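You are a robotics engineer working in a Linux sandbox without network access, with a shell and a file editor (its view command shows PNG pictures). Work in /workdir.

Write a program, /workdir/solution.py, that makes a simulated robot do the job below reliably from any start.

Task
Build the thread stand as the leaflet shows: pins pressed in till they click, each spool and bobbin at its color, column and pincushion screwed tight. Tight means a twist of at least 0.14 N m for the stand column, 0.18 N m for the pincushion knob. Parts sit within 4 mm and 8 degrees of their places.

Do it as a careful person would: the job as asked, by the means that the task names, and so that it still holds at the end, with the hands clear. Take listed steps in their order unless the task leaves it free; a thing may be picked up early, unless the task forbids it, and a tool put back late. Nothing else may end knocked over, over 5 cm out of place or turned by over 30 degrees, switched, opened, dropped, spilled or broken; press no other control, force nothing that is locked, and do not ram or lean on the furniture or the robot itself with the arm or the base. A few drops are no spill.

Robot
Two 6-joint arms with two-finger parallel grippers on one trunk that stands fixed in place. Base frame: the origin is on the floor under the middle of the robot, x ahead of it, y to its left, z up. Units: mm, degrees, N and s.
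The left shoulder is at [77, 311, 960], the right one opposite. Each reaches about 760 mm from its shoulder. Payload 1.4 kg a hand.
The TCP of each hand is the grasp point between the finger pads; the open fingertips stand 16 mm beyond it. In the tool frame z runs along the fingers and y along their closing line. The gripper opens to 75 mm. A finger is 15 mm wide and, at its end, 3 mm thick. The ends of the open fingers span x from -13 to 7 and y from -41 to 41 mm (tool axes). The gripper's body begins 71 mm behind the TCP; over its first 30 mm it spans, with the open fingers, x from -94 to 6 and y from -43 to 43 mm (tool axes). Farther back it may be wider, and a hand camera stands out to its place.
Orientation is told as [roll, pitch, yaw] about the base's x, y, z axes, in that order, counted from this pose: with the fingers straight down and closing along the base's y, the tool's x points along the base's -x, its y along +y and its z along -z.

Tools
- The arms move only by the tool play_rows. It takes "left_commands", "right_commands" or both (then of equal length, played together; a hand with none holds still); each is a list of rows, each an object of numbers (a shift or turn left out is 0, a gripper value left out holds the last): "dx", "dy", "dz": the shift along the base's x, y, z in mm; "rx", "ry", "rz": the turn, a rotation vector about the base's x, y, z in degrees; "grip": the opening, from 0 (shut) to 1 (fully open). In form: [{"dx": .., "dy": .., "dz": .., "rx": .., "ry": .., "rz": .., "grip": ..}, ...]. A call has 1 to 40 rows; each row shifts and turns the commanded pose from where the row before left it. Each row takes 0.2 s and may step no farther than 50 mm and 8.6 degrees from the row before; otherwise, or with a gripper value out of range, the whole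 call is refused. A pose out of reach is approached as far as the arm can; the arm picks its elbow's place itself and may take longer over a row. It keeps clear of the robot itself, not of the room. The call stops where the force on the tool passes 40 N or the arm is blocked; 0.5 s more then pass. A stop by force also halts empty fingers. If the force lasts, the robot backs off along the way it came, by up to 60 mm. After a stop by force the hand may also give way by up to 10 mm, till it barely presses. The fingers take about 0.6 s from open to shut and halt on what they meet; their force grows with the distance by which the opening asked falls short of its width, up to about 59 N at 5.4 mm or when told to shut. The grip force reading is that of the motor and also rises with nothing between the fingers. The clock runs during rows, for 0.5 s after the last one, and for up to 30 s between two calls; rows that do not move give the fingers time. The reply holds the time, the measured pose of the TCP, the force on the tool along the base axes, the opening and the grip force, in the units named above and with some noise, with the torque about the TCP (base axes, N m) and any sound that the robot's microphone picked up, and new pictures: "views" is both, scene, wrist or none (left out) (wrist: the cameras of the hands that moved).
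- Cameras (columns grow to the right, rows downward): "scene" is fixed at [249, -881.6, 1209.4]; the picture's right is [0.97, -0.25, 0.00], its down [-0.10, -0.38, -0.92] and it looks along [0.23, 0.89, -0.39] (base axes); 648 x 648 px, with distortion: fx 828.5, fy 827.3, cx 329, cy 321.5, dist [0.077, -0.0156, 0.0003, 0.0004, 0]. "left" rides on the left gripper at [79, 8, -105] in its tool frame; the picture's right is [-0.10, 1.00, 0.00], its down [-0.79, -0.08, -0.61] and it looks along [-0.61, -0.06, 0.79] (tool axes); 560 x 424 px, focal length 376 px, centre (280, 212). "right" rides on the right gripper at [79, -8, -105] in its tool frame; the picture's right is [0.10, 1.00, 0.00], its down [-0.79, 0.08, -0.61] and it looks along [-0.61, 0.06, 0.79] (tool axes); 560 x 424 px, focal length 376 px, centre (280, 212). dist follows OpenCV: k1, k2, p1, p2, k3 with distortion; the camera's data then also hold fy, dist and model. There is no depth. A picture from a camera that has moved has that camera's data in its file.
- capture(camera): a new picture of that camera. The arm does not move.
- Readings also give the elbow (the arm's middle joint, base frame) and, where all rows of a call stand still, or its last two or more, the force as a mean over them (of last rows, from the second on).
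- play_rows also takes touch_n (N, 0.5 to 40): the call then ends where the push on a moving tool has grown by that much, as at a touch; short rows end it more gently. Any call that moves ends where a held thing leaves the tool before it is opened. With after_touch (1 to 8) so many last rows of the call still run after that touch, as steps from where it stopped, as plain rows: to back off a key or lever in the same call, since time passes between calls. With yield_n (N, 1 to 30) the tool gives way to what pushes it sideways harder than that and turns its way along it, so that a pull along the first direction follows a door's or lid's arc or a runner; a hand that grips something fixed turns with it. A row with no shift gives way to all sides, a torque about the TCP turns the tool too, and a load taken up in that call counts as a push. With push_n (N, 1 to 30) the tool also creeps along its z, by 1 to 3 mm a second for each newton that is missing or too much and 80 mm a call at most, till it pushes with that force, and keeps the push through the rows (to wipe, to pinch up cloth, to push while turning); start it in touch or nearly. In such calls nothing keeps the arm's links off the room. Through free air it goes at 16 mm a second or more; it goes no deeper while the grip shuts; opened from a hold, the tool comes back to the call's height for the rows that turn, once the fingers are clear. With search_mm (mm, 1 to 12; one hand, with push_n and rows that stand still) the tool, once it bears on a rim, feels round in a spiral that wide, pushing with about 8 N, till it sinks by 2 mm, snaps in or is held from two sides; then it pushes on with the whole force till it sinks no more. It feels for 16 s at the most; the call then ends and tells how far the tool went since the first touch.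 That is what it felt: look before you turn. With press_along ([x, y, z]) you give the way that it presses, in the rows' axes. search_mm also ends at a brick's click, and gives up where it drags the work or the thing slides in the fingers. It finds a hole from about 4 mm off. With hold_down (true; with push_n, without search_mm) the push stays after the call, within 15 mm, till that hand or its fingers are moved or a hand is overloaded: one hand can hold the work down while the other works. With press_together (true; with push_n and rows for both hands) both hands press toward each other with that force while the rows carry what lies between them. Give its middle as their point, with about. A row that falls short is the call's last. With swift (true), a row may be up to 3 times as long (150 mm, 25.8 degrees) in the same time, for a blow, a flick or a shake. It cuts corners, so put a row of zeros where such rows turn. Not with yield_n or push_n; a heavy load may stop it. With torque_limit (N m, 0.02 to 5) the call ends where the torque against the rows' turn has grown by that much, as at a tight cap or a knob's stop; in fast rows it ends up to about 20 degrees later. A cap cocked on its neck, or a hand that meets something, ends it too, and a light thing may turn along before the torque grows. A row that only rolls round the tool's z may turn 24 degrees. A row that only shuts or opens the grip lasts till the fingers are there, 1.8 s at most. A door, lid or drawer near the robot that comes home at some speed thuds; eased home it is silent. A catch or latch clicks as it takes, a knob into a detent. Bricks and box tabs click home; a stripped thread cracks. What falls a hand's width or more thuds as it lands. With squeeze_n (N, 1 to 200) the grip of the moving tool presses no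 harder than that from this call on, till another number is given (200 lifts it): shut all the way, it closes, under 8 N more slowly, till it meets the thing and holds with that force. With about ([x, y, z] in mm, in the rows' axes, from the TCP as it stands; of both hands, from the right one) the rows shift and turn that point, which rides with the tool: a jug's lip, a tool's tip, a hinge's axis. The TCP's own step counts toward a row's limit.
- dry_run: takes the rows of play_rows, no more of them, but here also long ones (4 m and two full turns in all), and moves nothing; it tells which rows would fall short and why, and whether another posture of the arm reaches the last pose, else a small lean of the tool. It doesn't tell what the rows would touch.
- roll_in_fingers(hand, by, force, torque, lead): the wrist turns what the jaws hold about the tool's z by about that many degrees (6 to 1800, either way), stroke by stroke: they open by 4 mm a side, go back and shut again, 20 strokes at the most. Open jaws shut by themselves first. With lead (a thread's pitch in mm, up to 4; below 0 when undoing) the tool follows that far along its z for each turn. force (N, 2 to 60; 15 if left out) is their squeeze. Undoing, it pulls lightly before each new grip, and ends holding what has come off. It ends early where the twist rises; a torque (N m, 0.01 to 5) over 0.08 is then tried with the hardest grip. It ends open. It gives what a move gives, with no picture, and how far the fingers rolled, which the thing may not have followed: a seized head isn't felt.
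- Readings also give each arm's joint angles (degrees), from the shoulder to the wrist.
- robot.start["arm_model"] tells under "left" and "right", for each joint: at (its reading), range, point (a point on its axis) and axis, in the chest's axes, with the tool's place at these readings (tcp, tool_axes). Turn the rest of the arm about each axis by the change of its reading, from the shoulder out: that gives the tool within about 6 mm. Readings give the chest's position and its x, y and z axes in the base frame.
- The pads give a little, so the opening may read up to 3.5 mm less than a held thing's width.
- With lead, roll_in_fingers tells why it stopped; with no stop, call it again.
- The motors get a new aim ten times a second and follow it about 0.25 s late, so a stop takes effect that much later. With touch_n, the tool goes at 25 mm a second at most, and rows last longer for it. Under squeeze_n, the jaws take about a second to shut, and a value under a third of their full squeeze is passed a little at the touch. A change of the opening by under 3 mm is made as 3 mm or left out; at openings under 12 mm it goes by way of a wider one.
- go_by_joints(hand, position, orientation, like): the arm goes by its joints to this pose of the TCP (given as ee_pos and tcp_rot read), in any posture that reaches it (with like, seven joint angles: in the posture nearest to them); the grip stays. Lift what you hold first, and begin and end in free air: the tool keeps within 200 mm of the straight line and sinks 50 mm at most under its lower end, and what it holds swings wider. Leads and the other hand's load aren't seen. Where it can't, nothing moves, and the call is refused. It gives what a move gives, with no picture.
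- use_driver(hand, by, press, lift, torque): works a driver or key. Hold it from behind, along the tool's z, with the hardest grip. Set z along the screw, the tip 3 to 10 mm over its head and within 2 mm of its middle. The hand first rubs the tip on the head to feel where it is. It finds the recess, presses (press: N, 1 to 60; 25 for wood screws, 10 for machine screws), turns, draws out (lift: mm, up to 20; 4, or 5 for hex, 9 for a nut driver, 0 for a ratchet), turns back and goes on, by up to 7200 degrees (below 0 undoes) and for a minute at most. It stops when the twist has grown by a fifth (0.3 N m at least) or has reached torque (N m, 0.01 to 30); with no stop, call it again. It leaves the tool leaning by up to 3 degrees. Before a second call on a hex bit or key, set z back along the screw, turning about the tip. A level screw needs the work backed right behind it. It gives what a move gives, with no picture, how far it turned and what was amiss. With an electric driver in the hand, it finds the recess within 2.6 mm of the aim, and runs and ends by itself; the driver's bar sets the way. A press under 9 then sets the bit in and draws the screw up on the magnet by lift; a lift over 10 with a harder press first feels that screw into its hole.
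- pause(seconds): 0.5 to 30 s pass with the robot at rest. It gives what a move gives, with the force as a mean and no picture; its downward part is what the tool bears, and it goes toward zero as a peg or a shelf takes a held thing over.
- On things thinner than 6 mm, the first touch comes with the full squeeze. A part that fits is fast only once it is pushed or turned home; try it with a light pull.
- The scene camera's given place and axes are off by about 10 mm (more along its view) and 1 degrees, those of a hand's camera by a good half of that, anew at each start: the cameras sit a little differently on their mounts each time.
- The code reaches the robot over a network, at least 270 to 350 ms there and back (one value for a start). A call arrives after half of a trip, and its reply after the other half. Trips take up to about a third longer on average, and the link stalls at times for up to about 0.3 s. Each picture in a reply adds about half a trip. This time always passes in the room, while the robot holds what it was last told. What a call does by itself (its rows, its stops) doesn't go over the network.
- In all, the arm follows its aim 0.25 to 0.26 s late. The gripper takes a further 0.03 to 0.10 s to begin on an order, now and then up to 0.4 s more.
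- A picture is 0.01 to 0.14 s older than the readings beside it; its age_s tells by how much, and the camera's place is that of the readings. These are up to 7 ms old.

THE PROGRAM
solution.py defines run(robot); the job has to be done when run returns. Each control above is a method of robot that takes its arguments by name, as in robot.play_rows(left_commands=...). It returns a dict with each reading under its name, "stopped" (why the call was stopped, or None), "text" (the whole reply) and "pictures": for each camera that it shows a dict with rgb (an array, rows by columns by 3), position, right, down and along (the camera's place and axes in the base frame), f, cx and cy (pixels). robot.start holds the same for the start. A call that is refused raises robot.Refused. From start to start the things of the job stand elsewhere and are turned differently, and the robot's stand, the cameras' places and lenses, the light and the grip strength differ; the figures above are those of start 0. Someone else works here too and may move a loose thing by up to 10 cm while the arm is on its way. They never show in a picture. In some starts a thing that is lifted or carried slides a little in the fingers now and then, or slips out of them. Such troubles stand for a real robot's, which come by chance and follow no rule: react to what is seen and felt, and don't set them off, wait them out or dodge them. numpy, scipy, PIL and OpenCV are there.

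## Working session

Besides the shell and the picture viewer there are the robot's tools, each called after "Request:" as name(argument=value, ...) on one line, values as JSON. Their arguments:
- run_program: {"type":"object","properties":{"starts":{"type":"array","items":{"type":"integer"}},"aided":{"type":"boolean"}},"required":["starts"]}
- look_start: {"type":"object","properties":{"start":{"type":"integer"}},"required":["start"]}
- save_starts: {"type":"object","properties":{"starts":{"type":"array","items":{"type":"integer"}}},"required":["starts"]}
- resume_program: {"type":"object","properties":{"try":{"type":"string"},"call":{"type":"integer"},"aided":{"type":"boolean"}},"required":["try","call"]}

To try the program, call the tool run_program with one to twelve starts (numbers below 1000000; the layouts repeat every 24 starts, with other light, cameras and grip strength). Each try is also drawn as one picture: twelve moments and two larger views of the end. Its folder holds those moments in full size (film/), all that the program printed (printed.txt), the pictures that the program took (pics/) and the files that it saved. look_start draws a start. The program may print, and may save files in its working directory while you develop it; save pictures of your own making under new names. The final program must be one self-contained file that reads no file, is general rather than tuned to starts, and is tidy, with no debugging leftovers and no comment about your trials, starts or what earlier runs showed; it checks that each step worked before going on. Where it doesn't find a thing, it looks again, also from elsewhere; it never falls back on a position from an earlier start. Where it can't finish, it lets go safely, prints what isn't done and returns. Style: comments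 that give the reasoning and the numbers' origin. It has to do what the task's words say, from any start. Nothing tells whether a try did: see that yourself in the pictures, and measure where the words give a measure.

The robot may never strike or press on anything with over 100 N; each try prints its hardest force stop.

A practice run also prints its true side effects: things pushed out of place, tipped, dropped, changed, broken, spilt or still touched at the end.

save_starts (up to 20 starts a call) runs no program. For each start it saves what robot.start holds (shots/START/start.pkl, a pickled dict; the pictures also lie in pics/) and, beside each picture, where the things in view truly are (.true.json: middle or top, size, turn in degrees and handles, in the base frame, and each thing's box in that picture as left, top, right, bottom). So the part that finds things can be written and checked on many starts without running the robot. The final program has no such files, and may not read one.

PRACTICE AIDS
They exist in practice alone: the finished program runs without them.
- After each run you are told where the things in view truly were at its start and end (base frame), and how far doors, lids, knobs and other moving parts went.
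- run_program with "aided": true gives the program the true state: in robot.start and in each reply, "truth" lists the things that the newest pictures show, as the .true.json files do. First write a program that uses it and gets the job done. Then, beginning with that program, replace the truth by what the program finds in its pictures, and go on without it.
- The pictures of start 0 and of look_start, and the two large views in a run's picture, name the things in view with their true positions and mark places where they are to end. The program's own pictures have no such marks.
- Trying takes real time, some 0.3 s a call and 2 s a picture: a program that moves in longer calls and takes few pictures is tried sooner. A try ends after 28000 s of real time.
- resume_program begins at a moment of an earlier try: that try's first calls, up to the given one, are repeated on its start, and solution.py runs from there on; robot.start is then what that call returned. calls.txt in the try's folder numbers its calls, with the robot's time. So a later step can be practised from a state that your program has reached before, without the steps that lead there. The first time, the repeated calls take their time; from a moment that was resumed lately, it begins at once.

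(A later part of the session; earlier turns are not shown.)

```bash
cd /workdir; cat src/10_geometry.py src/20_hand.py src/30_arm.py
```

```text
import contextlib
import copy
import functools
import itertools
import math

import cv2
import numpy as np
from scipy.optimize import least_squares
from scipy.spatial.transform import Rotation

# ---------------------------------------------------------------------------
# Geometry. Lengths are in mm and angles in radians. A pose is a pair (p, R).
# ---------------------------------------------------------------------------

DEG = math.pi / 180
UP = np.array([0.0, 0.0, 1.0])


class Trouble(Exception):
    """A step did not work; the caller may look again and try anew."""


def rot_x(a):
    c, s = math.cos(a), math.sin(a)
    return np.array([[1, 0, 0], [0, c, -s], [0, s, c]])


def rot_y(a):
    c, s = math.cos(a), math.sin(a)
    return np.array([[c, 0, s], [0, 1, 0], [-s, 0, c]])


def rot_z(a):
    c, s = math.cos(a), math.sin(a)
    return np.array([[c, -s, 0], [s, c, 0], [0, 0, 1]])


def norm(v):
    return math.sqrt(float(np.dot(v, v)))


def unit(v):
    return np.asarray(v, float) / max(norm(v), 1e-12)


def cross(a, b):
    return np.array([a[1] * b[2] - a[2] * b[1], a[2] * b[0] - a[0] * b[2], a[0] * b[1] - a[1] * b[0]])


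def turn(v):
    """The rotation matrix of a rotation vector."""
    a = norm(v)
    if a < 1e-12:
        return np.eye(3)
    x, y, z = v[0] / a, v[1] / a, v[2] / a
    k = np.array([[0, -z, y], [z, 0, -x], [-y, x, 0]])
    return np.eye(3) + math.sin(a) * k + (1 - math.cos(a)) * k @ k


def turn_of(R):
    """The rotation vector of a rotation matrix."""
    v = np.array([R[2, 1] - R[1, 2], R[0, 2] - R[2, 0], R[1, 0] - R[0, 1]]) / 2
    s, c = norm(v), (R[0, 0] + R[1, 1] + R[2, 2] - 1) / 2
    if c < -0.99:
        return Rotation.from_matrix(R).as_rotvec()
    return v if s < 1e-12 else v * (math.atan2(s, c) / s)


def angle(a, b):
    return math.atan2(norm(cross(a, b)), float(np.dot(a, b)))


def swing(a, b):
    """The least rotation that takes direction a to direction b."""
    return turn(unit(cross(a, b)) * angle(a, b))


def across(axis):
    """Two unit vectors square to an axis and to each other."""
    u = unit(cross(axis, UP if abs(axis[2]) < 0.9 else np.array([0.0, -1.0, 0.0])))
    return u, cross(axis, u)


def heading(a):
    return np.array([math.cos(a), math.sin(a), 0.0])


def wrap(a):
    return (a + math.pi) % (2 * math.pi) - math.pi


def at_height(p, z):
    return np.array([p[0], p[1], float(z)])


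def apart(a, b):
    """Distance on the table, heights aside."""
    return math.hypot(a[0] - b[0], a[1] - b[1])


# ---------------------------------------------------------------------------
# Kinematics. Link lengths and joint ranges are those of robot.start["arm_model"].
# The joints are: yaw, shoulder, elbow, wrist pitch, wrist yaw, roll. Signs are
# chosen so that the same formulas serve both arms.
# ---------------------------------------------------------------------------

FINGERS_DOWN = np.diag([-1.0, 1.0, -1.0])
FLANGE = np.array([[0.0, 0.0, 1.0], [0.0, 1.0, 0.0], [-1.0, 0.0, 0.0]])
SHOULDER_OUT, UPPER_ARM, FOREARM, FOREARM_RISE, WRIST = 20.0, 264.0, 245.0, 60.0, 74.0
WRIST_TO_TCP = np.array([44.0, 0.0, 166.3])
# Planning stays some degrees inside the ranges, since commands lead the joints by their
# friction, and well off the stretched elbow (at 14 degrees), where the arm wobbles.
JOINT_LOW = np.array([-120, -80, 40, -83, -80, -113]) * DEG
JOINT_HIGH = np.array([120, 110, 168, 84, 80, 113]) * DEG


def forward(root, q):
    """Pose of the TCP for joint angles q of the arm that stands at root."""
    yaw = rot_z(q[0])
    fore = q[1] + q[2] - math.pi / 2
    pitch = fore + q[3]
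    out = (SHOULDER_OUT + UPPER_ARM * math.sin(q[1]) + FOREARM * math.cos(fore)
           + FOREARM_RISE * math.sin(fore) + WRIST * math.cos(pitch))
    up = (UPPER_ARM * math.cos(q[1]) - FOREARM * math.sin(fore)
          + FOREARM_RISE * math.cos(fore) - WRIST * math.sin(pitch))
    R = yaw @ rot_y(pitch) @ rot_z(q[4]) @ rot_x(q[5]) @ FLANGE
    return root + yaw[:, 0] * out + UP * up + R @ WRIST_TO_TCP, R


def inverse(root, p, R):
    """Joint angles (elbow up) for a pose of the TCP, or None if it is too far."""
    w = p - R @ WRIST_TO_TCP - root
    yaw = math.atan2(w[1], w[0])
    m = rot_z(-yaw) @ R @ FLANGE.T
    pitch = wrap(math.atan2(-m[2, 0], m[0, 0]) - math.pi / 2) + math.pi / 2
    out = math.hypot(w[0], w[1]) - SHOULDER_OUT - WRIST * math.cos(pitch)
    up = w[2] + WRIST * math.sin(pitch)
    fore = math.hypot(FOREARM, FOREARM_RISE)
    k = (out * out + up * up - UPPER_ARM ** 2 - fore ** 2) / (2 * UPPER_ARM * fore)
    if abs(k) > 1:
        return None
    bend = math.acos(k)
    shoulder = math.atan2(out, up) - math.atan2(fore * math.sin(bend), UPPER_ARM + fore * k)
    elbow = bend + math.atan2(FOREARM_RISE, FOREARM)
    return np.array([yaw, shoulder, elbow, pitch - (shoulder + elbow - math.pi / 2),
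                     math.asin(max(-1.0, min(1.0, m[1, 0]))), math.atan2(-m[1, 2], m[1, 1])])


def jacobian(q):
    """Shift (mm) and turn of the TCP for a radian of each joint."""
    p, R = forward(np.zeros(3), q)
    columns = []
    for step in np.eye(6) * 1e-5:
        p1, R1 = forward(np.zeros(3), q + step)
        columns.append(np.r_[p1 - p, turn_of(R1 @ R.T)] / 1e-5)
    return np.array(columns).T


def tool_rotation(azimuth, tilt, roll=0.0):
    """Fingers down, then leaning their tips by tilt toward the given azimuth."""
    return rot_z(azimuth) @ rot_y(-tilt) @ rot_z(roll) @ FINGERS_DOWN


# ---------------------------------------------------------------------------
# The hand's shape, in the tool frame. The task gives the finger ends and the
# body; the rest is measured from pictures that one hand took of the other.
# ---------------------------------------------------------------------------

FULL_OPENING = 75.0
# Cuts through a finger: z, from x, to x, and its thickness at these two ends.
FINGER_CUTS = np.array([(16, -6, 6, 3, 3.5), (1, -20, 6, 4, 6), (-9, -26, 6, 5, 8),
                        (-22, -34, 6, 8, 14), (-43, -51, 6, 14, 23), (-50, -64, 6, 17, 26),
                        (-64, -92, 6, 20, 26)], float)
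# The corner of a finger's end that the camera sees as its apex (x, y beyond the pad, z).
FINGER_APEX = np.array([5.5, 2.3, 16.0])
# The carriage that the fingers ride on begins here (x, z).
CARRIAGE_EDGE = (12.0, -71.0)
# Boxes round the body, the wrist, the camera (of either hand) and its rod.
HAND_BOXES = np.array([[(-96, -46, -170), (12, 46, -69)], [(-118, -50, -270), (0, 50, -160)],
                       [(72, -21, -133), (104, 21, -101)], [(-20, -15, -124), (80, 15, -106)]], float)
# The camera is a cube of 24 mm that leans within its box.
CAMERA_CORNERS = [(x, y, z) for x, z in ((71, -115), (90, -100), (105, -119)) for y in (-21, 21)]


def finger_corners(cut, opening, side):
    z, back, front, thin, thick = cut
    corners = np.array([(back, 0, z), (front, 0, z), (back, thin, z), (front, thick, z)])
    return (corners + [0, opening / 2, 0]) * [1, side, 1]


@functools.lru_cache(None)
def hand_corners(opening):
    """The points of the hand that come lowest, however it leans."""
    fingers = [finger_corners(cut, opening, side) for cut in FINGER_CUTS for side in (-1, 1)]
    return np.vstack(fingers + [list(itertools.product(*box.T)) for box in HAND_BOXES[:2]] + [CAMERA_CORNERS])


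def hand_distance(points, opening):
    """About how far points (tool frame) are from the hand; below 0 inside."""
    x, y, z = points.T
    depths, backs, _, _, thicknesses = FINGER_CUTS[::-1].T
    beyond = abs(y) - opening / 2
    # The factors allow for the slant of the finger's back and outer face.
    gaps = [np.array([np.maximum(0.75 * (np.interp(z, depths, backs) - x), x - 6),
                      np.maximum(-beyond, 0.92 * (beyond - np.interp(z, depths, thicknesses))),
                      np.maximum(z - 16, -70 - z)])]
    gaps += [np.maximum(low - points, points - high).T for low, high in HAND_BOXES]
    gaps = np.array(gaps)
    return (np.sqrt((np.maximum(gaps, 0) ** 2).sum(1)) + np.minimum(gaps.max(1), 0)).min(0)


def camera_mount(sign):
    """Place and axes (right, down, along) of a hand's camera as the task gives them."""
    along = unit([-0.6092, -0.0597 * sign, 0.7908])
    right = unit([-0.0974 * sign, 0.9953, 0.0])
    down = unit(cross(along, right))
    return np.array([79.0, 8.0 * sign, -105.0]), np.array([cross(down, along), down, along]).T


# ---------------------------------------------------------------------------
# The arms
# ---------------------------------------------------------------------------

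# What lies between an arm's readings and its true pose, with the value that is
# expected and its spread. The task tells of some mm and 2 to 6 degrees in all,
# and of about 5 mm and 0.6 degrees for the camera's mount.
OFFSETS, BACKLASH, SAG = slice(0, 6), slice(6, 12), slice(12, 15)
FOOT_SHIFT, FOOT_TURN, LENS_SHIFT, LENS_TURN = (slice(i, i + 3) for i in (15, 18, 21, 24))
ERROR_MEAN = np.r_[np.zeros(6), np.array([-.15, -.06, -.02, -.04, -.11, -.1, .45, -.5, .2]) * DEG,
                   np.zeros(12)]
ERROR_SPREAD = np.r_[np.array([2, 2, 2, 4, 4, 4] + [.06] * 6 + [.3] * 3) * DEG,
                     [12] * 3, [.7 * DEG] * 3, [6] * 3, [.6 * DEG] * 3]
# A joint sticks till its command leads it by about this much, backward and forward.
FRICTION_LEAD = np.array([[-.45, -1.9, -1.1, -.8, -.8, -.8], [.45, 1.4, .7, .8, .8, .8]]) * DEG
# N mm for each radian that a command leads beyond that, from pressing on the table.
STIFFNESS = np.array([80, 80, 80, 20, 10, 10]) * 1000.0
# How far each joint moves the fingers (mm per radian), roughly.
LEVERS = np.array([500, 520, 400, 230, 170, 60.0])
ROW_KEYS = ("dx", "dy", "dz", "rx", "ry", "rz")


def gravity_levers(q):
    """How far out the weight hangs from shoulder, elbow and wrist, about 1 at full reach."""
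    fore = q[1] + q[2] - math.pi / 2
    level = math.cos(fore + q[3])
    elbow = FOREARM * math.cos(fore) + FOREARM_RISE * math.sin(fore) + WRIST * level
    wrist = (WRIST + 130 * math.cos(q[4])) * level
    return np.array([(UPPER_ARM * math.sin(q[1]) + elbow) / 400, elbow / 400, wrist / 200])


class Arm:
    """One arm. Poses are true ones, as far as `errors` has been calibrated."""

    def __init__(self, robot, side):
        self.robot, self.side = robot, side
        self.sign = 1 if side == "left" else -1
        self.root = np.array([60.0, 300.0 * self.sign, 960.0])
        self.mount = camera_mount(self.sign)
        self.errors = ERROR_MEAN.copy()
        self.lead = FRICTION_LEAD.copy()
        # `held` is the part between the fingers, in the tool frame.
        self.white, self.held, self.clicked = None, None, False
        self.read(robot.start)
        self.command = self.motors.copy()

    # -- Readings and poses

    def read(self, reply):
        """The joints are worked out from the TCP's reading, which has finer steps than theirs."""
        roll, pitch, yaw = np.array(reply[self.side + "_tcp_rot"]) * DEG
        R = rot_z(yaw) @ rot_y(pitch) @ rot_x(roll) @ FINGERS_DOWN
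        self.motors = inverse(self.root, np.array(reply[self.side + "_ee_pos"]), R)
        self.opening = reply[self.side + "_gripper_width"]
        self.reply = reply
        self.clicked |= "snap" in str(reply.get("heard"))

    @property
    def going(self):
        """Which way each motor presses on its link, from -1 to 1."""
        return np.tanh((self.command - self.motors) / (0.15 * DEG))

    @property
    def q(self):
        """The links' angles: they trail the motors by their backlash."""
        return self.motors + self.errors[BACKLASH] * self.going

    def pose_at(self, q, errors=None):
        e = self.errors if errors is None else errors
        true = q + e[OFFSETS]
        true[1:4] += e[SAG] * gravity_levers(true)
        p, R = forward(np.zeros(3), true)
        foot = turn(e[FOOT_TURN])
        return self.root + e[FOOT_SHIFT] + foot @ p, foot @ R

    def pose(self):
        return self.pose_at(self.q)

    def lens(self, errors=None):
        """The camera's pose in the tool frame."""
        e = self.errors if errors is None else errors
        return self.mount[0] + e[LENS_SHIFT], turn(e[LENS_TURN]) @ self.mount[1]

    def joints_for(self, p, R, spare=0.0):
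        """Link angles for a true pose, or None if they pass the planning range by more than `spare`."""
        e = self.errors
        foot = turn(-e[FOOT_TURN])
        q = inverse(np.zeros(3), foot @ (p - self.root - e[FOOT_SHIFT]), foot @ R)
        if q is None:
            return None
        q[1:4] -= e[SAG] * gravity_levers(q)
        q -= e[OFFSETS]
        return q if (q > JOINT_LOW - spare).all() and (q < JOINT_HIGH + spare).all() else None

    # -- Moves

    def send(self, commands, **options):
        """Play joint commands as rows, split where a row would pass 50 mm or 8.6 degrees."""
        rows, last = [], self.command
        p, R = forward(self.root, last)
        for command in commands:
            p1, R1 = forward(self.root, command)
            parts = int(max(norm(p1 - p) / 45, norm(turn_of(R1 @ R.T)) / (7.8 * DEG))) + 1
            for part in range(1, parts + 1):
                between = last + (command - last) * part / parts
                p1, R1 = forward(self.root, between)
                step = np.r_[p1 - p, turn_of(R1 @ R.T) / DEG]
                rows.append((dict(zip(ROW_KEYS, step.tolist())), between))
                p, R = p1, R1
            last = command
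        for first in range(0, len(rows), 40):
            chunk = rows[first:first + 40]
            self.read(self.robot.play_rows(**{self.side + "_commands": [r for r, _ in chunk]}, **options))
            self.command = chunk[-1][1]
            short = [value for key, value in self.reply.items() if "out of reach" in key]
            if self.reply["stopped"] or short:
                why = self.reply["stopped"] or short[0]
                self.take_hold()
                raise Trouble(f"the {self.side} arm was stopped: {why}")

    def take_hold(self):
        """After a stop the commanded pose is unknown, so it is set anew where the arm is."""
        self.command = self.motors
        self.read(self.robot.go_by_joints(hand=self.side, position=self.reply[self.side + "_ee_pos"],
                                          orientation=self.reply[self.side + "_tcp_rot"]))

    def follow(self, goals, slack=0.6, free=True, **options):
        """Pass through link angles, a row each, with every joint led by its friction.

        A joint that is within `slack` mm of its goal is left standing. In free air
        the lead that each joint ends with is kept for the next move.
        """
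        at, command, commands = self.q, self.command, []
        going, moved = np.zeros(6), np.zeros(6)
        for goal in goals:
            off = goal - at
            moving = (abs(off) * LEVERS > slack) | (off * going > 0)
            moved = np.where(moving & (off * going < 0), 0, moved) + off * moving
            going = np.where(moving, np.sign(off), going)
            at = np.where(moving, goal, at)
            lead = np.where(going > 0, self.lead[1], self.lead[0]) - self.errors[BACKLASH] * going
            command = np.where(moving, goal + lead, command)
            commands.append(command)
        self.send(commands + [command], **options)
        if free:
            lead = self.command - self.motors
            for j in np.flatnonzero(abs(moved) > 0.5 * DEG):
                k = int(going[j] > 0)
                self.lead[k, j] += 0.4 * np.clip(lead[j] - self.lead[k, j], -0.6 * DEG, 0.6 * DEG)

    def line(self, p, R, speed, **options):
        """Go straight to a pose."""
        here, turned = self.pose()
        swung = turn_of(R @ turned.T)
        shares = np.linspace(0, 1, int(norm(p - here) / 15 + norm(swung) / 0.15) + 2)[1:]
        goals = [self.joints_for(here + (p - here) * s, turn(swung * s) @ turned, spare=4 * DEG) for s in shares]
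        if any(goal is None for goal in goals):
            raise Trouble(f"the {self.side} arm cannot go straight there")
        self.follow(paced([self.q] + goals, speed), **options)

    def press_lead(self, q, force):
        """How far the command has to lead for the hand to press with a force."""
        return jacobian(q)[:3].T @ force / STIFFNESS

    def relax(self):
        """Stop pressing: bring the command back within the joints' friction."""
        middle = self.lead.mean(0)
        lead = np.clip(self.command - self.motors, *(middle + 0.6 * (self.lead - middle)))
        self.send([(self.command + self.motors + lead) / 2, self.motors + lead])

    def sink(self, way, force):
        """Lower the hand `way` mm, or till it bears on something with about that force.

        The shoulder does it alone, since it is the one joint that starts without a jerk.
        """
        lever = -jacobian(self.q)[2, 1]
        goal, most, extra = self.pose()[0][2] - way, force * lever / STIFFNESS[1], 0.0
        for _ in range(10):
            height, command = self.pose()[0][2], self.command.copy()
            if height < goal + 0.7:
                return
            step = min((height - goal) / lever + extra, most)
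            command[1] = self.motors[1] + self.lead[1, 1] + step
            self.send([command - [0, step * share, 0, 0, 0, 0] for share in (0.7, 0.35, 0, 0)])
            if height - self.pose()[0][2] < 0.5:
                if step == most:
                    return
                extra += 0.35 * DEG

    def rise(self, way):
        """Lift the hand by the shoulder alone, which takes a part off a rim without dragging it."""
        step = np.eye(6)[1] * way / jacobian(self.q)[2, 1]
        self.follow([self.q + step * share for share in (0.2, 0.6, 1)], free=False)

    def view(self):
        """The picture that came with the last reply, or else a new one."""
        if self.side not in self.reply["pictures"]:
            self.send([self.command], views="wrist")
        return View(self, self.reply["pictures"][self.side])

    def grip(self, opening, **options):
        row = {"grip": float(np.clip(opening / FULL_OPENING, 0, 1))}
        self.read(self.robot.play_rows(**{self.side + "_commands": [row]}, **options))

    def settle(self, p, R, within=0.6, point=np.zeros(3), loose=None, tries=10):
        """Nudge the joints till a point of the hand (tool frame) is that near its place.

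        Joints break loose with a jump, so each nudge starts gently and grows only while
        its joint stays stuck. Along the direction `loose`, four times the miss will do.
        """
        weights = np.diag([1, 1, 1, 35, 35, 35.0])
        if loose is not None:
            weights[:3, :3] -= 0.75 * np.outer(loose, loose)
        middle, half = self.lead.mean(0), np.ptp(self.lead, axis=0) / 2
        effort = np.full(6, 0.85)
        for attempt in range(tries + 1):
            q, (here, turned) = self.q, self.pose()
            miss = weights @ np.r_[p + R @ point - here - turned @ point, turn_of(R @ turned.T)]
            if attempt == tries or norm(miss) < within:
                return norm(miss)
            slopes = jacobian(q)
            slopes[:3] += np.cross(slopes[3:].T, turned @ point).T
            slopes = weights @ slopes
            step = np.linalg.solve(slopes.T @ slopes + 50 ** 2 * np.eye(6), slopes.T @ miss)
            needed = abs(step) * np.linalg.norm(slopes, axis=0) > within / 2.2
            way = np.where(needed, np.sign(step), np.sign(self.command - self.motors - middle))
            command = q + middle + way * (half * np.where(needed, effort, 0.5) - self.errors[BACKLASH])
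            self.send([command + 0.8 * step * needed] * 2)
            share = (self.q - q) / np.where(needed, step, 1)
            effort = np.clip(effort + needed * np.where(share < 0.35, 0.12, -0.12 * (share > 1.4)), 0.5, 1.5)


def paced(corners, speed):
    """Rows along a line of joint angles, at up to `speed` mm a second, easing in and out."""
    corners = np.array(corners)
    poses = [forward(np.zeros(3), q) for q in corners]
    # A turn counts as the way of a point 250 mm off its axis.
    ways = [max(norm(b[0] - a[0]), 250 * norm(turn_of(b[1] @ a[1].T)), 200 * abs(step).max(), 1e-6)
            for a, b, step in zip(poses, poses[1:], np.diff(corners, axis=0))]
    along = np.r_[0, np.cumsum(ways)]
    row = 0.2 * speed
    count = 1
    while True:
        ease = np.minimum(0.35 * np.arange(1, count + 1), 0.12 * np.arange(count, 0, -1) ** 1.5)
        steps = np.minimum(row, ease * max(row, 20))
        if steps.sum() >= along[-1]:
            break
        count += 1
    marks = np.cumsum(steps) * along[-1] / steps.sum()
    return list(np.array([np.interp(marks, along, joint) for joint in corners.T]).T)
```

```bash
cd /workdir; cat src/40_view.py src/50_things.py src/55_shapes.py
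```

```text
# ---------------------------------------------------------------------------
# Pictures
# ---------------------------------------------------------------------------

(RED, YELLOW, GREEN, BLUE, PURPLE, TEAL, PINK,
 WOOD, BOARD, BRASS, PALE, DARK, GREY_SPOT, WARM_SPOT, HIDDEN) = (1 << i for i in range(15))
# Hue (degrees), saturation and brightness of each material, with the table as white.
MATERIALS = {RED: (350, 16, .5, 1, .12, 9), YELLOW: (41, 62, .5, 1, .2, 9),
             GREEN: (85, 155, .28, 1, .1, 9), BLUE: (205, 238, .36, 1, .1, 9),
             PURPLE: (252, 310, .28, 1, .1, 9), TEAL: (160, 200, .2, 1, .1, 9),
             PINK: (322, 354, .3, .72, .15, 9), WOOD: (20, 36, .38, .8, .18, 9),
             BOARD: (30, 44, .2, .47, .4, 9), BRASS: (28, 60, .56, 1, .1, 9),
             PALE: (0, 360, 0, .2, .35, 9), DARK: (0, 360, 0, 1, 0, .33)}


class View:
    """A picture from a hand camera, with the arm's readings when it was taken."""

    def __init__(self, arm, picture):
        self.arm, self.opening = arm, arm.opening
        self.motors, self.going = arm.motors, arm.going
        self.f, self.centre = picture["f"], np.array([picture["cx"], picture["cy"]]) - 0.5
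        self.image = self.balanced(picture["rgb"])
        hue, saturation, value = cv2.split(cv2.cvtColor(cv2.GaussianBlur(self.image, (0, 0), 0.7),
                                                        cv2.COLOR_RGB2HSV))
        self.labels = np.zeros(hue.shape, np.uint16)
        for bit, (h0, h1, s0, s1, v0, v1) in MATERIALS.items():
            in_hue = (hue >= h0) & (hue <= h1) if h0 < h1 else (hue >= h0) | (hue <= h1)
            self.labels[in_hue & (saturation >= s0) & (saturation <= s1) & (value >= v0) & (value <= v1)] |= bit
        self.mark_spots(hue, saturation, value)
        self.bars = self.edge_maps()
        self.place()

    def mark_spots(self, hue, saturation, value):
        """Bare metal has no steady colour, but it stands out from what is round it."""
        small = np.clip(self.image[::2, ::2] * 170, 0, 255).astype(np.uint8)
        contrast = self.image - cv2.resize(cv2.medianBlur(small, 25), hue.shape[::-1]) / np.float32(170)
        grey = ((saturation < 0.12) & (value > 0.6)).astype(np.float32)
        table = (cv2.blur(grey * value, (61, 61)) + 0.05) / (cv2.blur(grey, (61, 61)) + 0.05)
        unlike_table = (abs(value - table) > 0.13) | (saturation > 0.1)
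        self.labels[(abs(contrast).max(2) > 0.11) & (saturation < 0.25) & unlike_table] |= GREY_SPOT
        self.labels[(contrast[..., 2] < -0.12) & (saturation > 0.35) & (hue > 25) & (hue < 60)] |= WARM_SPOT

    def edge_maps(self):
        """How clearly an edge runs through each pixel (0 to 255), for 8 directions of its normal."""
        soft = cv2.GaussianBlur(self.image, (0, 0), 0.9)
        x, y = cv2.Sobel(soft, -1, 1, 0) / 8, cv2.Sobel(soft, -1, 0, 1) / 8
        plain, slanted = (x * x - y * y).sum(2), 2 * (x * y).sum(2)
        slopes = np.sqrt(np.maximum([plain * math.cos(a) + slanted * math.sin(a)
                                     for a in np.arange(8) * math.pi / 4], 0))
        # The grain of a picture gives slopes of up to about 0.008.
        slopes = np.maximum(slopes - 0.008, 0)
        return (255 * slopes / (slopes + 0.025)).astype(np.uint8)

    def balanced(self, rgb):
        """Scale the channels so that the table, which is bright and nearly grey, is 1."""
        some = rgb[::4, ::4].reshape(-1, 3).astype(np.float32) + 1
        some = some[some[:, 1] > 0.55 * np.percentile(some[:, 1], 90)]
        red, blue = np.log(some[:, [0, 2]] / some[:, 1:2]).T
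        grey = some[(abs(red) < 0.2) & (blue > -0.27) & (blue < 0.25)]
        if len(grey) > 1200 or self.arm.white is None:
            self.arm.white = np.median(grey if len(grey) else some, axis=0)
        return rgb.astype(np.float32) / self.arm.white

    def camera(self, errors):
        """The tool's and the camera's poses under a calibration."""
        p, R = self.arm.pose_at(self.motors + errors[BACKLASH] * self.going, errors)
        shift, axes = self.arm.lens(errors)
        return (p, R), (p + R @ shift, R @ axes)

    def place(self):
        """Take up the arm's present calibration, and blank out the hand and the border."""
        self.tool, (self.eye, self.axes) = self.camera(self.arm.errors)
        p, R = self.tool
        hand = np.zeros(self.labels.shape, np.uint8)
        pieces = [np.vstack([finger_corners(cut, self.opening, side) for cut in pair])
                  for side in (-1, 1) for pair in zip(FINGER_CUTS, FINGER_CUTS[1:])]
        x, z = CARRIAGE_EDGE
        pieces.append(np.array([(x, y, depth) for y in (-80, 80) for depth in (z, -110)]))
        for piece in pieces:
            hull = cv2.convexHull(self.project(p + piece @ R.T).round().astype(np.int32))
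            cv2.fillConvexPoly(hand, hull, 1)
        hand[[0, -1]] = hand[:, [0, -1]] = 1
        self.labels &= HIDDEN - 1
        self.labels[cv2.dilate(hand, np.ones((5, 5), np.uint8)) > 0] |= HIDDEN

    def project(self, points):
        local = (points - self.eye) @ self.axes
        return local[..., :2] / np.maximum(local[..., 2:], 1.0) * self.f + self.centre

    def labels_at(self, pixels):
        rows, columns = self.labels.shape
        return self.labels[np.clip(pixels[..., 1] + 0.5, 0, rows - 1).astype(int),
                           np.clip(pixels[..., 0] + 0.5, 0, columns - 1).astype(int)]

    def trace(self, outline):
        """An outline's pixels and outward normals.

        An outline holds points, their tangents, a way into the material on one side,
        that material, and the one on the other side (0: any other).
        """
        points, tangents, inward = outline[:3]
        pixels = self.project(points)
        along = self.project(points + 0.1 * tangents) - pixels
        normals = along[:, ::-1] * [1, -1] / (np.hypot(*along.T)[:, None] + 1e-9)
        normals[((self.project(points + 0.1 * inward) - pixels) * normals).sum(1) > 0] *= -1
        return pixels, normals

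    def match(self, outline, shifts):
        """For each shift in pixels, how well each point of an outline agrees with the picture.

        An edge with the right material inside counts up to 1, a bare spot -0.25, and
        a point out of sight nothing.
        """
        pixels, normals = self.trace(outline)
        rows, columns = self.labels.shape
        spots = pixels[:, None] + shifts
        u, v = np.clip(spots + 0.5, 0, [columns - 1, rows - 1]).astype(int).transpose(2, 0, 1)
        direction = np.round(np.arctan2(normals[:, 1], normals[:, 0]) * 8 / math.pi).astype(int) % 8
        inner = self.labels_at(spots - 2 * normals[:, None]) & outline[3][:, None] > 0
        agreement = self.bars[direction[:, None], v, u] * np.where(inner, 1.25, 0.4) / 255 - 0.25
        return np.where(self.labels[v, u] & HIDDEN, 0, agreement)

    def agreement(self, outline):
        return self.match(outline, np.zeros((1, 2))).sum()

    def edges(self, outline, reach):
        """Look for each point of an outline along its normal, up to `reach` pixels off.

        Returns which points are in sight, how sure each find is (0 to 1), the normals
        and the pixels found.
        """
        inner, outer = outline[3:]
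        pixels, normals = self.trace(outline)
        # Half-pixel steps; 6 more at each end for telling the materials.
        offsets = np.arange(-2 * reach - 6, 2 * reach + 7) / 2
        lines = (pixels[:, None] + normals[:, None] * offsets[:, None]).astype(np.float32)
        # Three lines side by side even out the grain.
        aside = (normals[:, None, ::-1] * [1.2, -1.2]).astype(np.float32)
        colours = sum(cv2.remap(self.image, lines + k * aside, None, cv2.INTER_LINEAR, borderMode=cv2.BORDER_REPLICATE)
                      for k in (-1, 0, 1)) / 3
        labels = self.labels_at(lines)
        count = len(offsets) - 12

        def share(mask, *shifts):
            return sum(mask[:, 6 + s:6 + s + count].astype(np.float32) for s in shifts) / len(shifts)

        is_inner = (labels & inner[:, None]) > 0
        is_outer = np.where(outer[:, None] > 0, (labels & outer[:, None]) > 0, ~is_inner)
        hidden = (labels & HIDDEN) > 0
        slope = np.zeros(labels.shape, np.float32)
        slope[:, 1:-1] = np.sqrt(((colours[:, 2:] - colours[:, :-2]) ** 2).sum(2))
        peaks = np.zeros_like(hidden)
        peaks[:, 1:-1] = (slope[:, 1:-1] >= slope[:, 2:]) & (slope[:, 1:-1] > slope[:, :-2])
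        sure = share(peaks, 0) * np.clip(share(slope, 0) / 0.035 - 0.5, 0, 1) * (share(hidden, -2, 0, 2) == 0)
        sure *= 0.3 + 0.7 * share(is_inner, -3, -4, -6)
        merit = sure * np.sqrt(share(slope, 0)) * (0.4 + 0.6 * share(is_outer, 3, 4, 6))
        best = (merit * (1 - 0.5 * (offsets[6:-6] / reach) ** 2)).argmax(1)
        index = np.arange(len(pixels))
        # The edge lies at the middle of the slope's hump.
        near = best[:, None] + np.arange(3, 10)
        hump = np.maximum(slope[index[:, None], near] - 0.55 * slope[index, best + 6][:, None], 0) + 1e-9
        found_at = (hump * offsets[near]).sum(1) / hump.sum(1)
        in_sight = ~hidden[:, len(offsets) // 2]
        return in_sight, in_sight * sure[index, best], normals, pixels + normals * found_at[:, None]


# ---------------------------------------------------------------------------
# The parts: all are turned shapes, so a profile tells what is seen of them
# from any side and how near a point is to them.
# ---------------------------------------------------------------------------

TABLE, BOARD_TOP, BASE_TOP = 750.0, 758.0, 771.5


class Shape:
    """A profile of (radius, height, material) runs from the axis at the foot round to the
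    axis at the top. A material reaches from its corner to the next. The origin is at half height."""

    def __init__(self, name, profile, reversible=False):
        self.name, self.reversible = name, reversible
        corners = np.array([corner[:2] for corner in profile], float)
        self.radius, self.height = corners[:, 0].max(), corners[:, 1].max()
        self.size = math.hypot(self.radius, self.height / 2)
        self.corners = corners - [0, self.height / 2]
        self.materials = [corner[2] for corner in profile]
        self.runs = np.roll(self.corners, -1, axis=0) - self.corners
        self.lengths = np.hypot(*self.runs.T)
        self.runs /= self.lengths[:, None]
        # Points on the surface, about 3 mm apart.
        rings = [corner + run * way for corner, run, length in zip(self.corners[:-1], self.runs, self.lengths)
                 for way in np.arange(0, length, 3)]
        self.surface = np.array([at_height(r * heading(a), z) for r, z in rings
                                 for a in np.linspace(0, 2 * math.pi, int(2 * r) + 1, endpoint=False)])
        # A table of signed distances in steps of 0.25 mm, to 12 mm outside the part.
        self.origin = np.array([0.0, -self.height / 2 - 12])
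        solid = np.zeros((int(4 * self.height) + 97, int(4 * self.radius) + 49), np.uint8)
        cv2.fillPoly(solid, [np.round((self.corners - self.origin) * 4).astype(np.int32)], 1)
        self.distances = (cv2.distanceTransform(1 - solid, cv2.DIST_L2, 5)
                          - cv2.distanceTransform(solid, cv2.DIST_L2, 5)) / 4

    def distance(self, radius, height):
        rows, columns = self.distances.shape
        column, row = radius * 4 + 0.5, (height - self.origin[1]) * 4 + 0.5
        c, r = np.minimum(column, columns - 1), np.clip(row, 0, rows - 1)
        return self.distances[r.astype(int), c.astype(int)] + np.hypot(column - c, row - r) / 4

    def rest_height(self, tilt):
        """How high the origin is when the shape touches the ground with its axis at this tilt."""
        return (self.corners[:, 0] * math.sin(tilt) - self.corners[:, 1] * math.cos(tilt)).max()

    def outline(self, eye, spacing):
        """The edges that an eye sees (both in the part's own frame), about `spacing` mm apart."""
        far, bearing = math.hypot(eye[0], eye[1]) + 1e-6, math.atan2(eye[1], eye[0])
        outward = self.runs[:, ::-1] * [1, -1]
        # A band faces the eye where gain * cos(angle from the eye's bearing) > level.
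        gain = outward[:, 0] * far
        level = outward[:, 0] * self.corners[:, 0] - outward[:, 1] * (eye[2] - self.corners[:, 1])
        found = []
        for i, (r, z) in enumerate(self.corners):
            (dr, dz), (pr, pz) = self.runs[i], self.runs[i - 1]
            here, before = self.materials[i], self.materials[i - 1]
            if abs(level[i]) < abs(gain[i]) and outward[i, 0] > 0 and here:
                count = max(1, round(self.lengths[i] / spacing))
                way = (np.arange(count) + 0.5) * self.lengths[i] / count
                for side in (-1, 1):
                    a = side * math.acos(level[i] / gain[i])
                    found += [(r + dr * s, z + dz * s, a, dr, 0, dz, -dz, 0, dr, here, 0) for s in way]
            if r < 1:
                continue
            bend = pr * dz - pz * dr
            crease = not here & before or abs(bend) > 0.8
            count = int(np.clip(2 * math.pi * r / spacing, 10, 90))
            for a in (np.arange(count) + 0.5) * 2 * math.pi / count:
                facing = gain[i] * math.cos(a) > level[i], gain[i - 1] * math.cos(a) > level[i - 1]
                if facing[0] and here and (crease if facing[1] else bend > 0):
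                    found.append((r, z, a, 0, 1, 0, dr, 0, dz, here, before * facing[1]))
                elif facing[1] and before and (crease if facing[0] else bend > 0):
                    found.append((r, z, a, 0, 1, 0, -pr, 0, -pz, before, 0))
        rows = np.array(found).reshape(-1, 11)
        c, s = np.cos(rows[:, 2] + bearing), np.sin(rows[:, 2] + bearing)
        points = np.c_[rows[:, 0] * c, rows[:, 0] * s, rows[:, 1]]
        tangents, inward = (np.c_[v[:, 0] * c - v[:, 1] * s, v[:, 0] * s + v[:, 1] * c, v[:, 2]]
                            for v in (rows[:, 3:6], rows[:, 6:9]))
        # Drop what the part itself covers.
        rays = eye - points
        rays /= np.linalg.norm(rays, axis=1)[:, None]
        probes = points[:, None] + rays[:, None] * np.geomspace(1, 2 * self.size, 24)[:, None]
        clear = self.distance(np.hypot(probes[..., 0], probes[..., 1]), probes[..., 2]).min(1) > -0.6
        return [a[clear] for a in (points, tangents, inward, rows[:, 9].astype(np.uint16),
                                   rows[:, 10].astype(np.uint16))]


# The base, as the leaflet shows it from above: clockwise from the peg, 60 degrees apart.
COLOURS = {"red": RED, "yellow": YELLOW, "green": GREEN, "blue": BLUE, "purple": PURPLE}
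SITE_CIRCLE, DISC_RADIUS, DISC_RISE = 57.4, 18.4, 0.6
SITES = {name: SITE_CIRCLE * heading(-60 * DEG * i) for i, name in enumerate(["peg", *COLOURS])}


class BaseShape(Shape):
    """The base adds the rims of its coloured discs, which tell how it is turned, and the
    parts that stand on it. These are upright things in its own frame."""

    def __init__(self, parts=()):
        super().__init__("base", [(0, 0, 0), (82, 0.6, WOOD), (82, 20, WOOD), (0, 20, 0)])
        self.parts = list(parts)

    def outline(self, eye, spacing):
        pieces = [(None, super().outline(eye, 1.5 * spacing))]
        count = int(np.clip(2 * math.pi * DISC_RADIUS / spacing, 16, 48))
        out = np.array([heading(a) for a in np.arange(count) * 2 * math.pi / count])
        for name, colour in COLOURS.items():
            middle = at_height(SITES[name], self.height / 2 + DISC_RISE)
            pieces.append((None, [middle + DISC_RADIUS * out, np.cross(UP, out), -out,
                                  np.full(count, colour, np.uint16), np.full(count, WOOD, np.uint16)]))
        for part in self.parts:
            points, *rest = part.shape.outline(eye - part.p, spacing)
            pieces.append((part, [part.p + points, *rest]))
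        columns = [np.concatenate(column) for column in zip(*(piece for _, piece in pieces))]
        owners = np.concatenate([np.full(len(piece[0]), id(owner)) for owner, piece in pieces])
        clear = (owners == id(None)) | (columns[0][:, 2] > self.height / 2 - 0.5)
        for part in self.parts:
            clear &= (owners == id(part)) | ~part.covers(columns[0], eye)
        return [column[clear] for column in columns]


class Thing:
    """A shape at a pose; its axis points from its foot to its top."""

    def __init__(self, shape, p, R):
        self.shape, self.p, self.R = shape, np.array(p, float), R
        self.support = self.evidence = self.in_sight = 0.0

    @property
    def axis(self):
        return self.R[:, 2]

    def at(self, height):
        """The point on the axis that far above the foot."""
        return self.p + self.axis * (height - self.shape.height / 2)

    def carried(self, p, R):
        """The thing after its frame has been put at a pose."""
        return Thing(self.shape, p + R @ self.p, R @ self.R)

    def relative(self, p, R):
        """The thing in the frame of a pose."""
        thing = copy.copy(self)
        thing.p, thing.R = (self.p - p) @ R, R.T @ self.R
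        return thing

    def surface(self):
        return self.p + self.shape.surface @ self.R.T

    def distance(self, points):
        offset = points - self.p
        height = offset @ self.axis
        return self.shape.distance(np.sqrt(np.maximum((offset ** 2).sum(-1) - height ** 2, 0)), height)

    def outline(self, view, others=()):
        spacing = max(4 * norm(view.eye - self.p) / view.f, self.shape.size / 18)
        points, tangents, inward, inner, outer = self.shape.outline((view.eye - self.p) @ self.R, spacing)
        points = self.p + points @ self.R.T
        clear = np.ones(len(points), bool)
        for other in others:
            if norm(other.p - self.p) > 1 or other.shape is not self.shape:
                clear &= ~other.covers(points, view.eye)
        return points[clear], tangents[clear] @ self.R.T, inward[clear] @ self.R.T, inner[clear], outer[clear]

    def covers(self, points, eye):
        """Which points the cylinder round this thing hides from an eye."""
        start, ray = (eye - self.p) @ self.R, (points - eye) @ self.R
        a = (ray[:, :2] ** 2).sum(1) + 1e-9
        middle = -ray[:, :2] @ start[:2] / a
        spread = middle ** 2 - (start[:2] @ start[:2] - self.shape.radius ** 2) / a
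        half = np.sqrt(np.maximum(spread, 0))
        ends = (np.array([[-0.5], [0.5]]) * self.shape.height - start[2]) / (ray[:, 2] + 1e-9)
        enter, leave = np.maximum(middle - half, ends.min(0)), np.minimum(middle + half, ends.max(0))
        return (spread > 0) & (enter < np.minimum(leave, 0.985)) & (leave > 0)


def search(guess, views, spans, frame=np.eye(3), others=()):
    """Try a guessed thing at all places up to `spans` mm along the first two axes of frame.

    Returns it at the best one, with the agreement summed over its outline as evidence.
    """
    step = max(1.7 * min(norm(view.eye - guess.p) / view.f for view in views), max(spans) / 22)
    a, b = (grid.ravel() for grid in np.meshgrid(*[np.arange(-int(s / step), int(s / step) + 1) for s in spans]))
    places = guess.p + step * (np.outer(a, frame[:, 0]) + np.outer(b, frame[:, 1]))
    total = np.zeros(len(places))
    for view in views:
        outline = guess.outline(view, others)
        skip = len(outline[0]) // 90 + 1
        shifts = view.project(places) - view.project(guess.p)
        total += skip * view.match([column[::skip] for column in outline], shifts).sum(0)
    best = (total - 0.1 * abs(total.max()) * (a * a + b * b) * (step / max(spans)) ** 2).argmax()
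    thing = Thing(guess.shape, places[best], guess.R)
    thing.evidence = total[best]
    return thing


def fit(guess, views, shifts, turns, reaches=(4, 3, 2), frame=np.eye(3), others=(), pivot=None, start=None):
    """Move a guessed thing onto its edges in the pictures, and return it as a new one.

    shifts (mm) and turns (degrees) say how far off the guess may be along and about the
    axes of frame, at the point pivot. The thing is placed as the last picture shows it; the
    other cameras may be a millimetre off. The result's evidence is the number of its
    outline's points that lie on edges, and its support their share.
    """
    thing = Thing(guess.shape, (start or guess).p, (start or guess).R)
    views, offsets = [copy.copy(view) for view in views], np.zeros(3 * len(views) - 3)
    prior = np.eye(6 + len(offsets))
    prior[:3, :3] = frame.T / np.array(shifts, float)[:, None]
    prior[3:6, 3:6] = frame.T / (np.array(turns, float)[:, None] * DEG)
    lever = np.zeros(3) if pivot is None else (pivot - guess.p) @ guess.R
    for reach in reaches:
        anchor = thing.p + thing.R @ lever
        slopes, misses, sures, weights, in_sight = [np.zeros((0, len(prior)))], [[]], [[]], [[]], 0
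        for index, view in enumerate(views):
            outline = thing.outline(view, others)
            if len(outline[0]) == 0:
                continue
            # Cloth is lumpy by about a millimetre.
            rough = 1 + (outline[3] == PINK) * 0.8 * view.f / norm(view.eye - thing.p)
            seen, sure, normals, pixels = view.edges(outline, max(reach, round(rough.max())))
            in_sight += seen.sum()
            points, sure, normals, pixels, rough = (a[sure > 0] for a in (outline[0], sure, normals, pixels, rough))
            # How each point's pixel moves along its normal as the point moves.
            local = (points - view.eye) @ view.axes
            slope = np.c_[normals, -(normals * local[:, :2]).sum(1) / local[:, 2]] * (view.f / local[:, 2:])
            slope = slope @ view.axes.T / rough[:, None]
            slopes.append(np.c_[slope, np.cross(points - anchor, slope), np.kron(np.eye(len(views))[index, :-1], slope)])
            misses.append(((pixels - view.project(points)) * normals).sum(1) / rough)
            sures.append(sure)
            # Errors within a picture are related: it counts as 20 points of 0.4 pixels at most.
            weights.append(sure * min(1, 20 / max(sure.sum(), 1)) / 0.4 ** 2)
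        slopes, misses, sures, weights = (np.concatenate(a) for a in (slopes, misses, sures, weights))
        drift = prior @ np.r_[anchor - guess.p - guess.R @ lever, turn_of(thing.R @ guess.R.T), offsets]
        left = misses
        for scale in (reach, reach / 2, reach / 3, reach / 3):
            weighted = slopes.T * (weights / (1 + (left / scale) ** 2) ** 2)
            step = np.linalg.solve(weighted @ slopes + prior.T @ prior, weighted @ misses - prior.T @ drift)
            left = misses - slopes @ step
        thing.R = turn(step[3:6]) @ thing.R
        thing.p = anchor + step[:3] - thing.R @ lever
        offsets += step[6:]
        for view, shift in zip(views, step[6:].reshape(-1, 3)):
            view.eye = view.eye - shift
        thing.evidence = float(sures @ np.exp(-(left / 1.2) ** 2))
        thing.support, thing.in_sight = thing.evidence / max(in_sight, 1), in_sight
        if thing.evidence < 3:
            break
    return thing


def mirrored(lower_half, height):
    """The whole profile of a part that is alike at both ends."""
    materials = [corner[2] for corner in lower_half]
    upper = zip(lower_half[::-1], materials[-2::-1] + [0])
    return lower_half + [(r, height - z, material) for (r, z, _), material in upper]


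# The profiles are measured from close pictures. Bores count as dark spots.
METAL = GREY_SPOT | DARK
BASE = BaseShape()
STUD = Shape("base stud", [(0, 0, 0), (3.9, 0, BRASS), (3.9, 12, BRASS), (2.9, 13, BRASS), (0, 13, 0)])
PEG = Shape("peg", [(0, 0, 0), (5.5, 0, WOOD), (5.5, 12, WOOD), (3.5, 14, WOOD), (0, 14, 0)])
COLUMN = Shape("column", [(0, 0, DARK), (4.2, 0, WOOD), (12.4, 0, WOOD), (12.4, 12.7, WOOD), (10.3, 21.6, WOOD),
                          (10.3, 81, WOOD), (12.4, 89.6, WOOD), (12.4, 94.8, WOOD), (2.9, 94.8, BRASS),
                          (2.9, 107.8, BRASS), (1.7, 109, BRASS), (0, 109, 0)])
# A pin's end mirrors the colour of the disc that it nears.
GLOSS = BRASS | WOOD | DARK | RED | YELLOW | GREEN
PIN = Shape("pin", mirrored([(0, 0, GLOSS), (1.7, 0, GLOSS), (2.5, 0.8, GLOSS), (2.5, 12, BRASS)], 75), reversible=True)
SPOOLS = {name: Shape(name + " spool", mirrored(
    [(0, 0, DARK), (3.3, 0, PALE), (5, 0, colour), (11.4, 0, PALE), (13.5, 0, PALE), (13.5, 3.2, PALE),
     (12.8, 3.2, colour)], 45), reversible=True) for name, colour in COLOURS.items()}
BOBBINS = {name: Shape(name + " bobbin", mirrored(
    [(0, 0, DARK), (3, 0, colour), (10, 0, colour), (10, 0.8, colour), (9.15, 0.8, colour)], 11.6),
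    reversible=True) for name, colour in COLOURS.items()}
# The thimble's side mirrors whatever it stands on.
MIRROR = METAL | PALE | BOARD | WOOD
THIMBLE = Shape("thimble", [(0, 0, DARK), (7, 0, MIRROR), (8.9, 0, MIRROR), (7.8, 19, MIRROR),
                            (6.9, 22, METAL | PALE), (0, 22, 0)])
DISH = Shape("dish", [(0, 0, 0), (3.4, 0, TEAL), (37.5, 0, TEAL), (39.1, 14.5, TEAL), (35.5, 14.5, TEAL),
                      (35.1, 3.4, TEAL), (3.4, 3.4, 0), (0, 3.4, 0)])
CUSHION = Shape("pincushion", [(0, 0, DARK), (3.2, 0, WOOD), (11.8, 0, WOOD), (11.8, 13.5, WOOD),
                               (20.8, 19, WOOD | BOARD), (20.8, 30.5, PINK)]
                + [(22 * math.cos(a), 36.2 + 14.3 * math.sin(a), PINK) for a in np.arange(0, 91, 15) * DEG])
```

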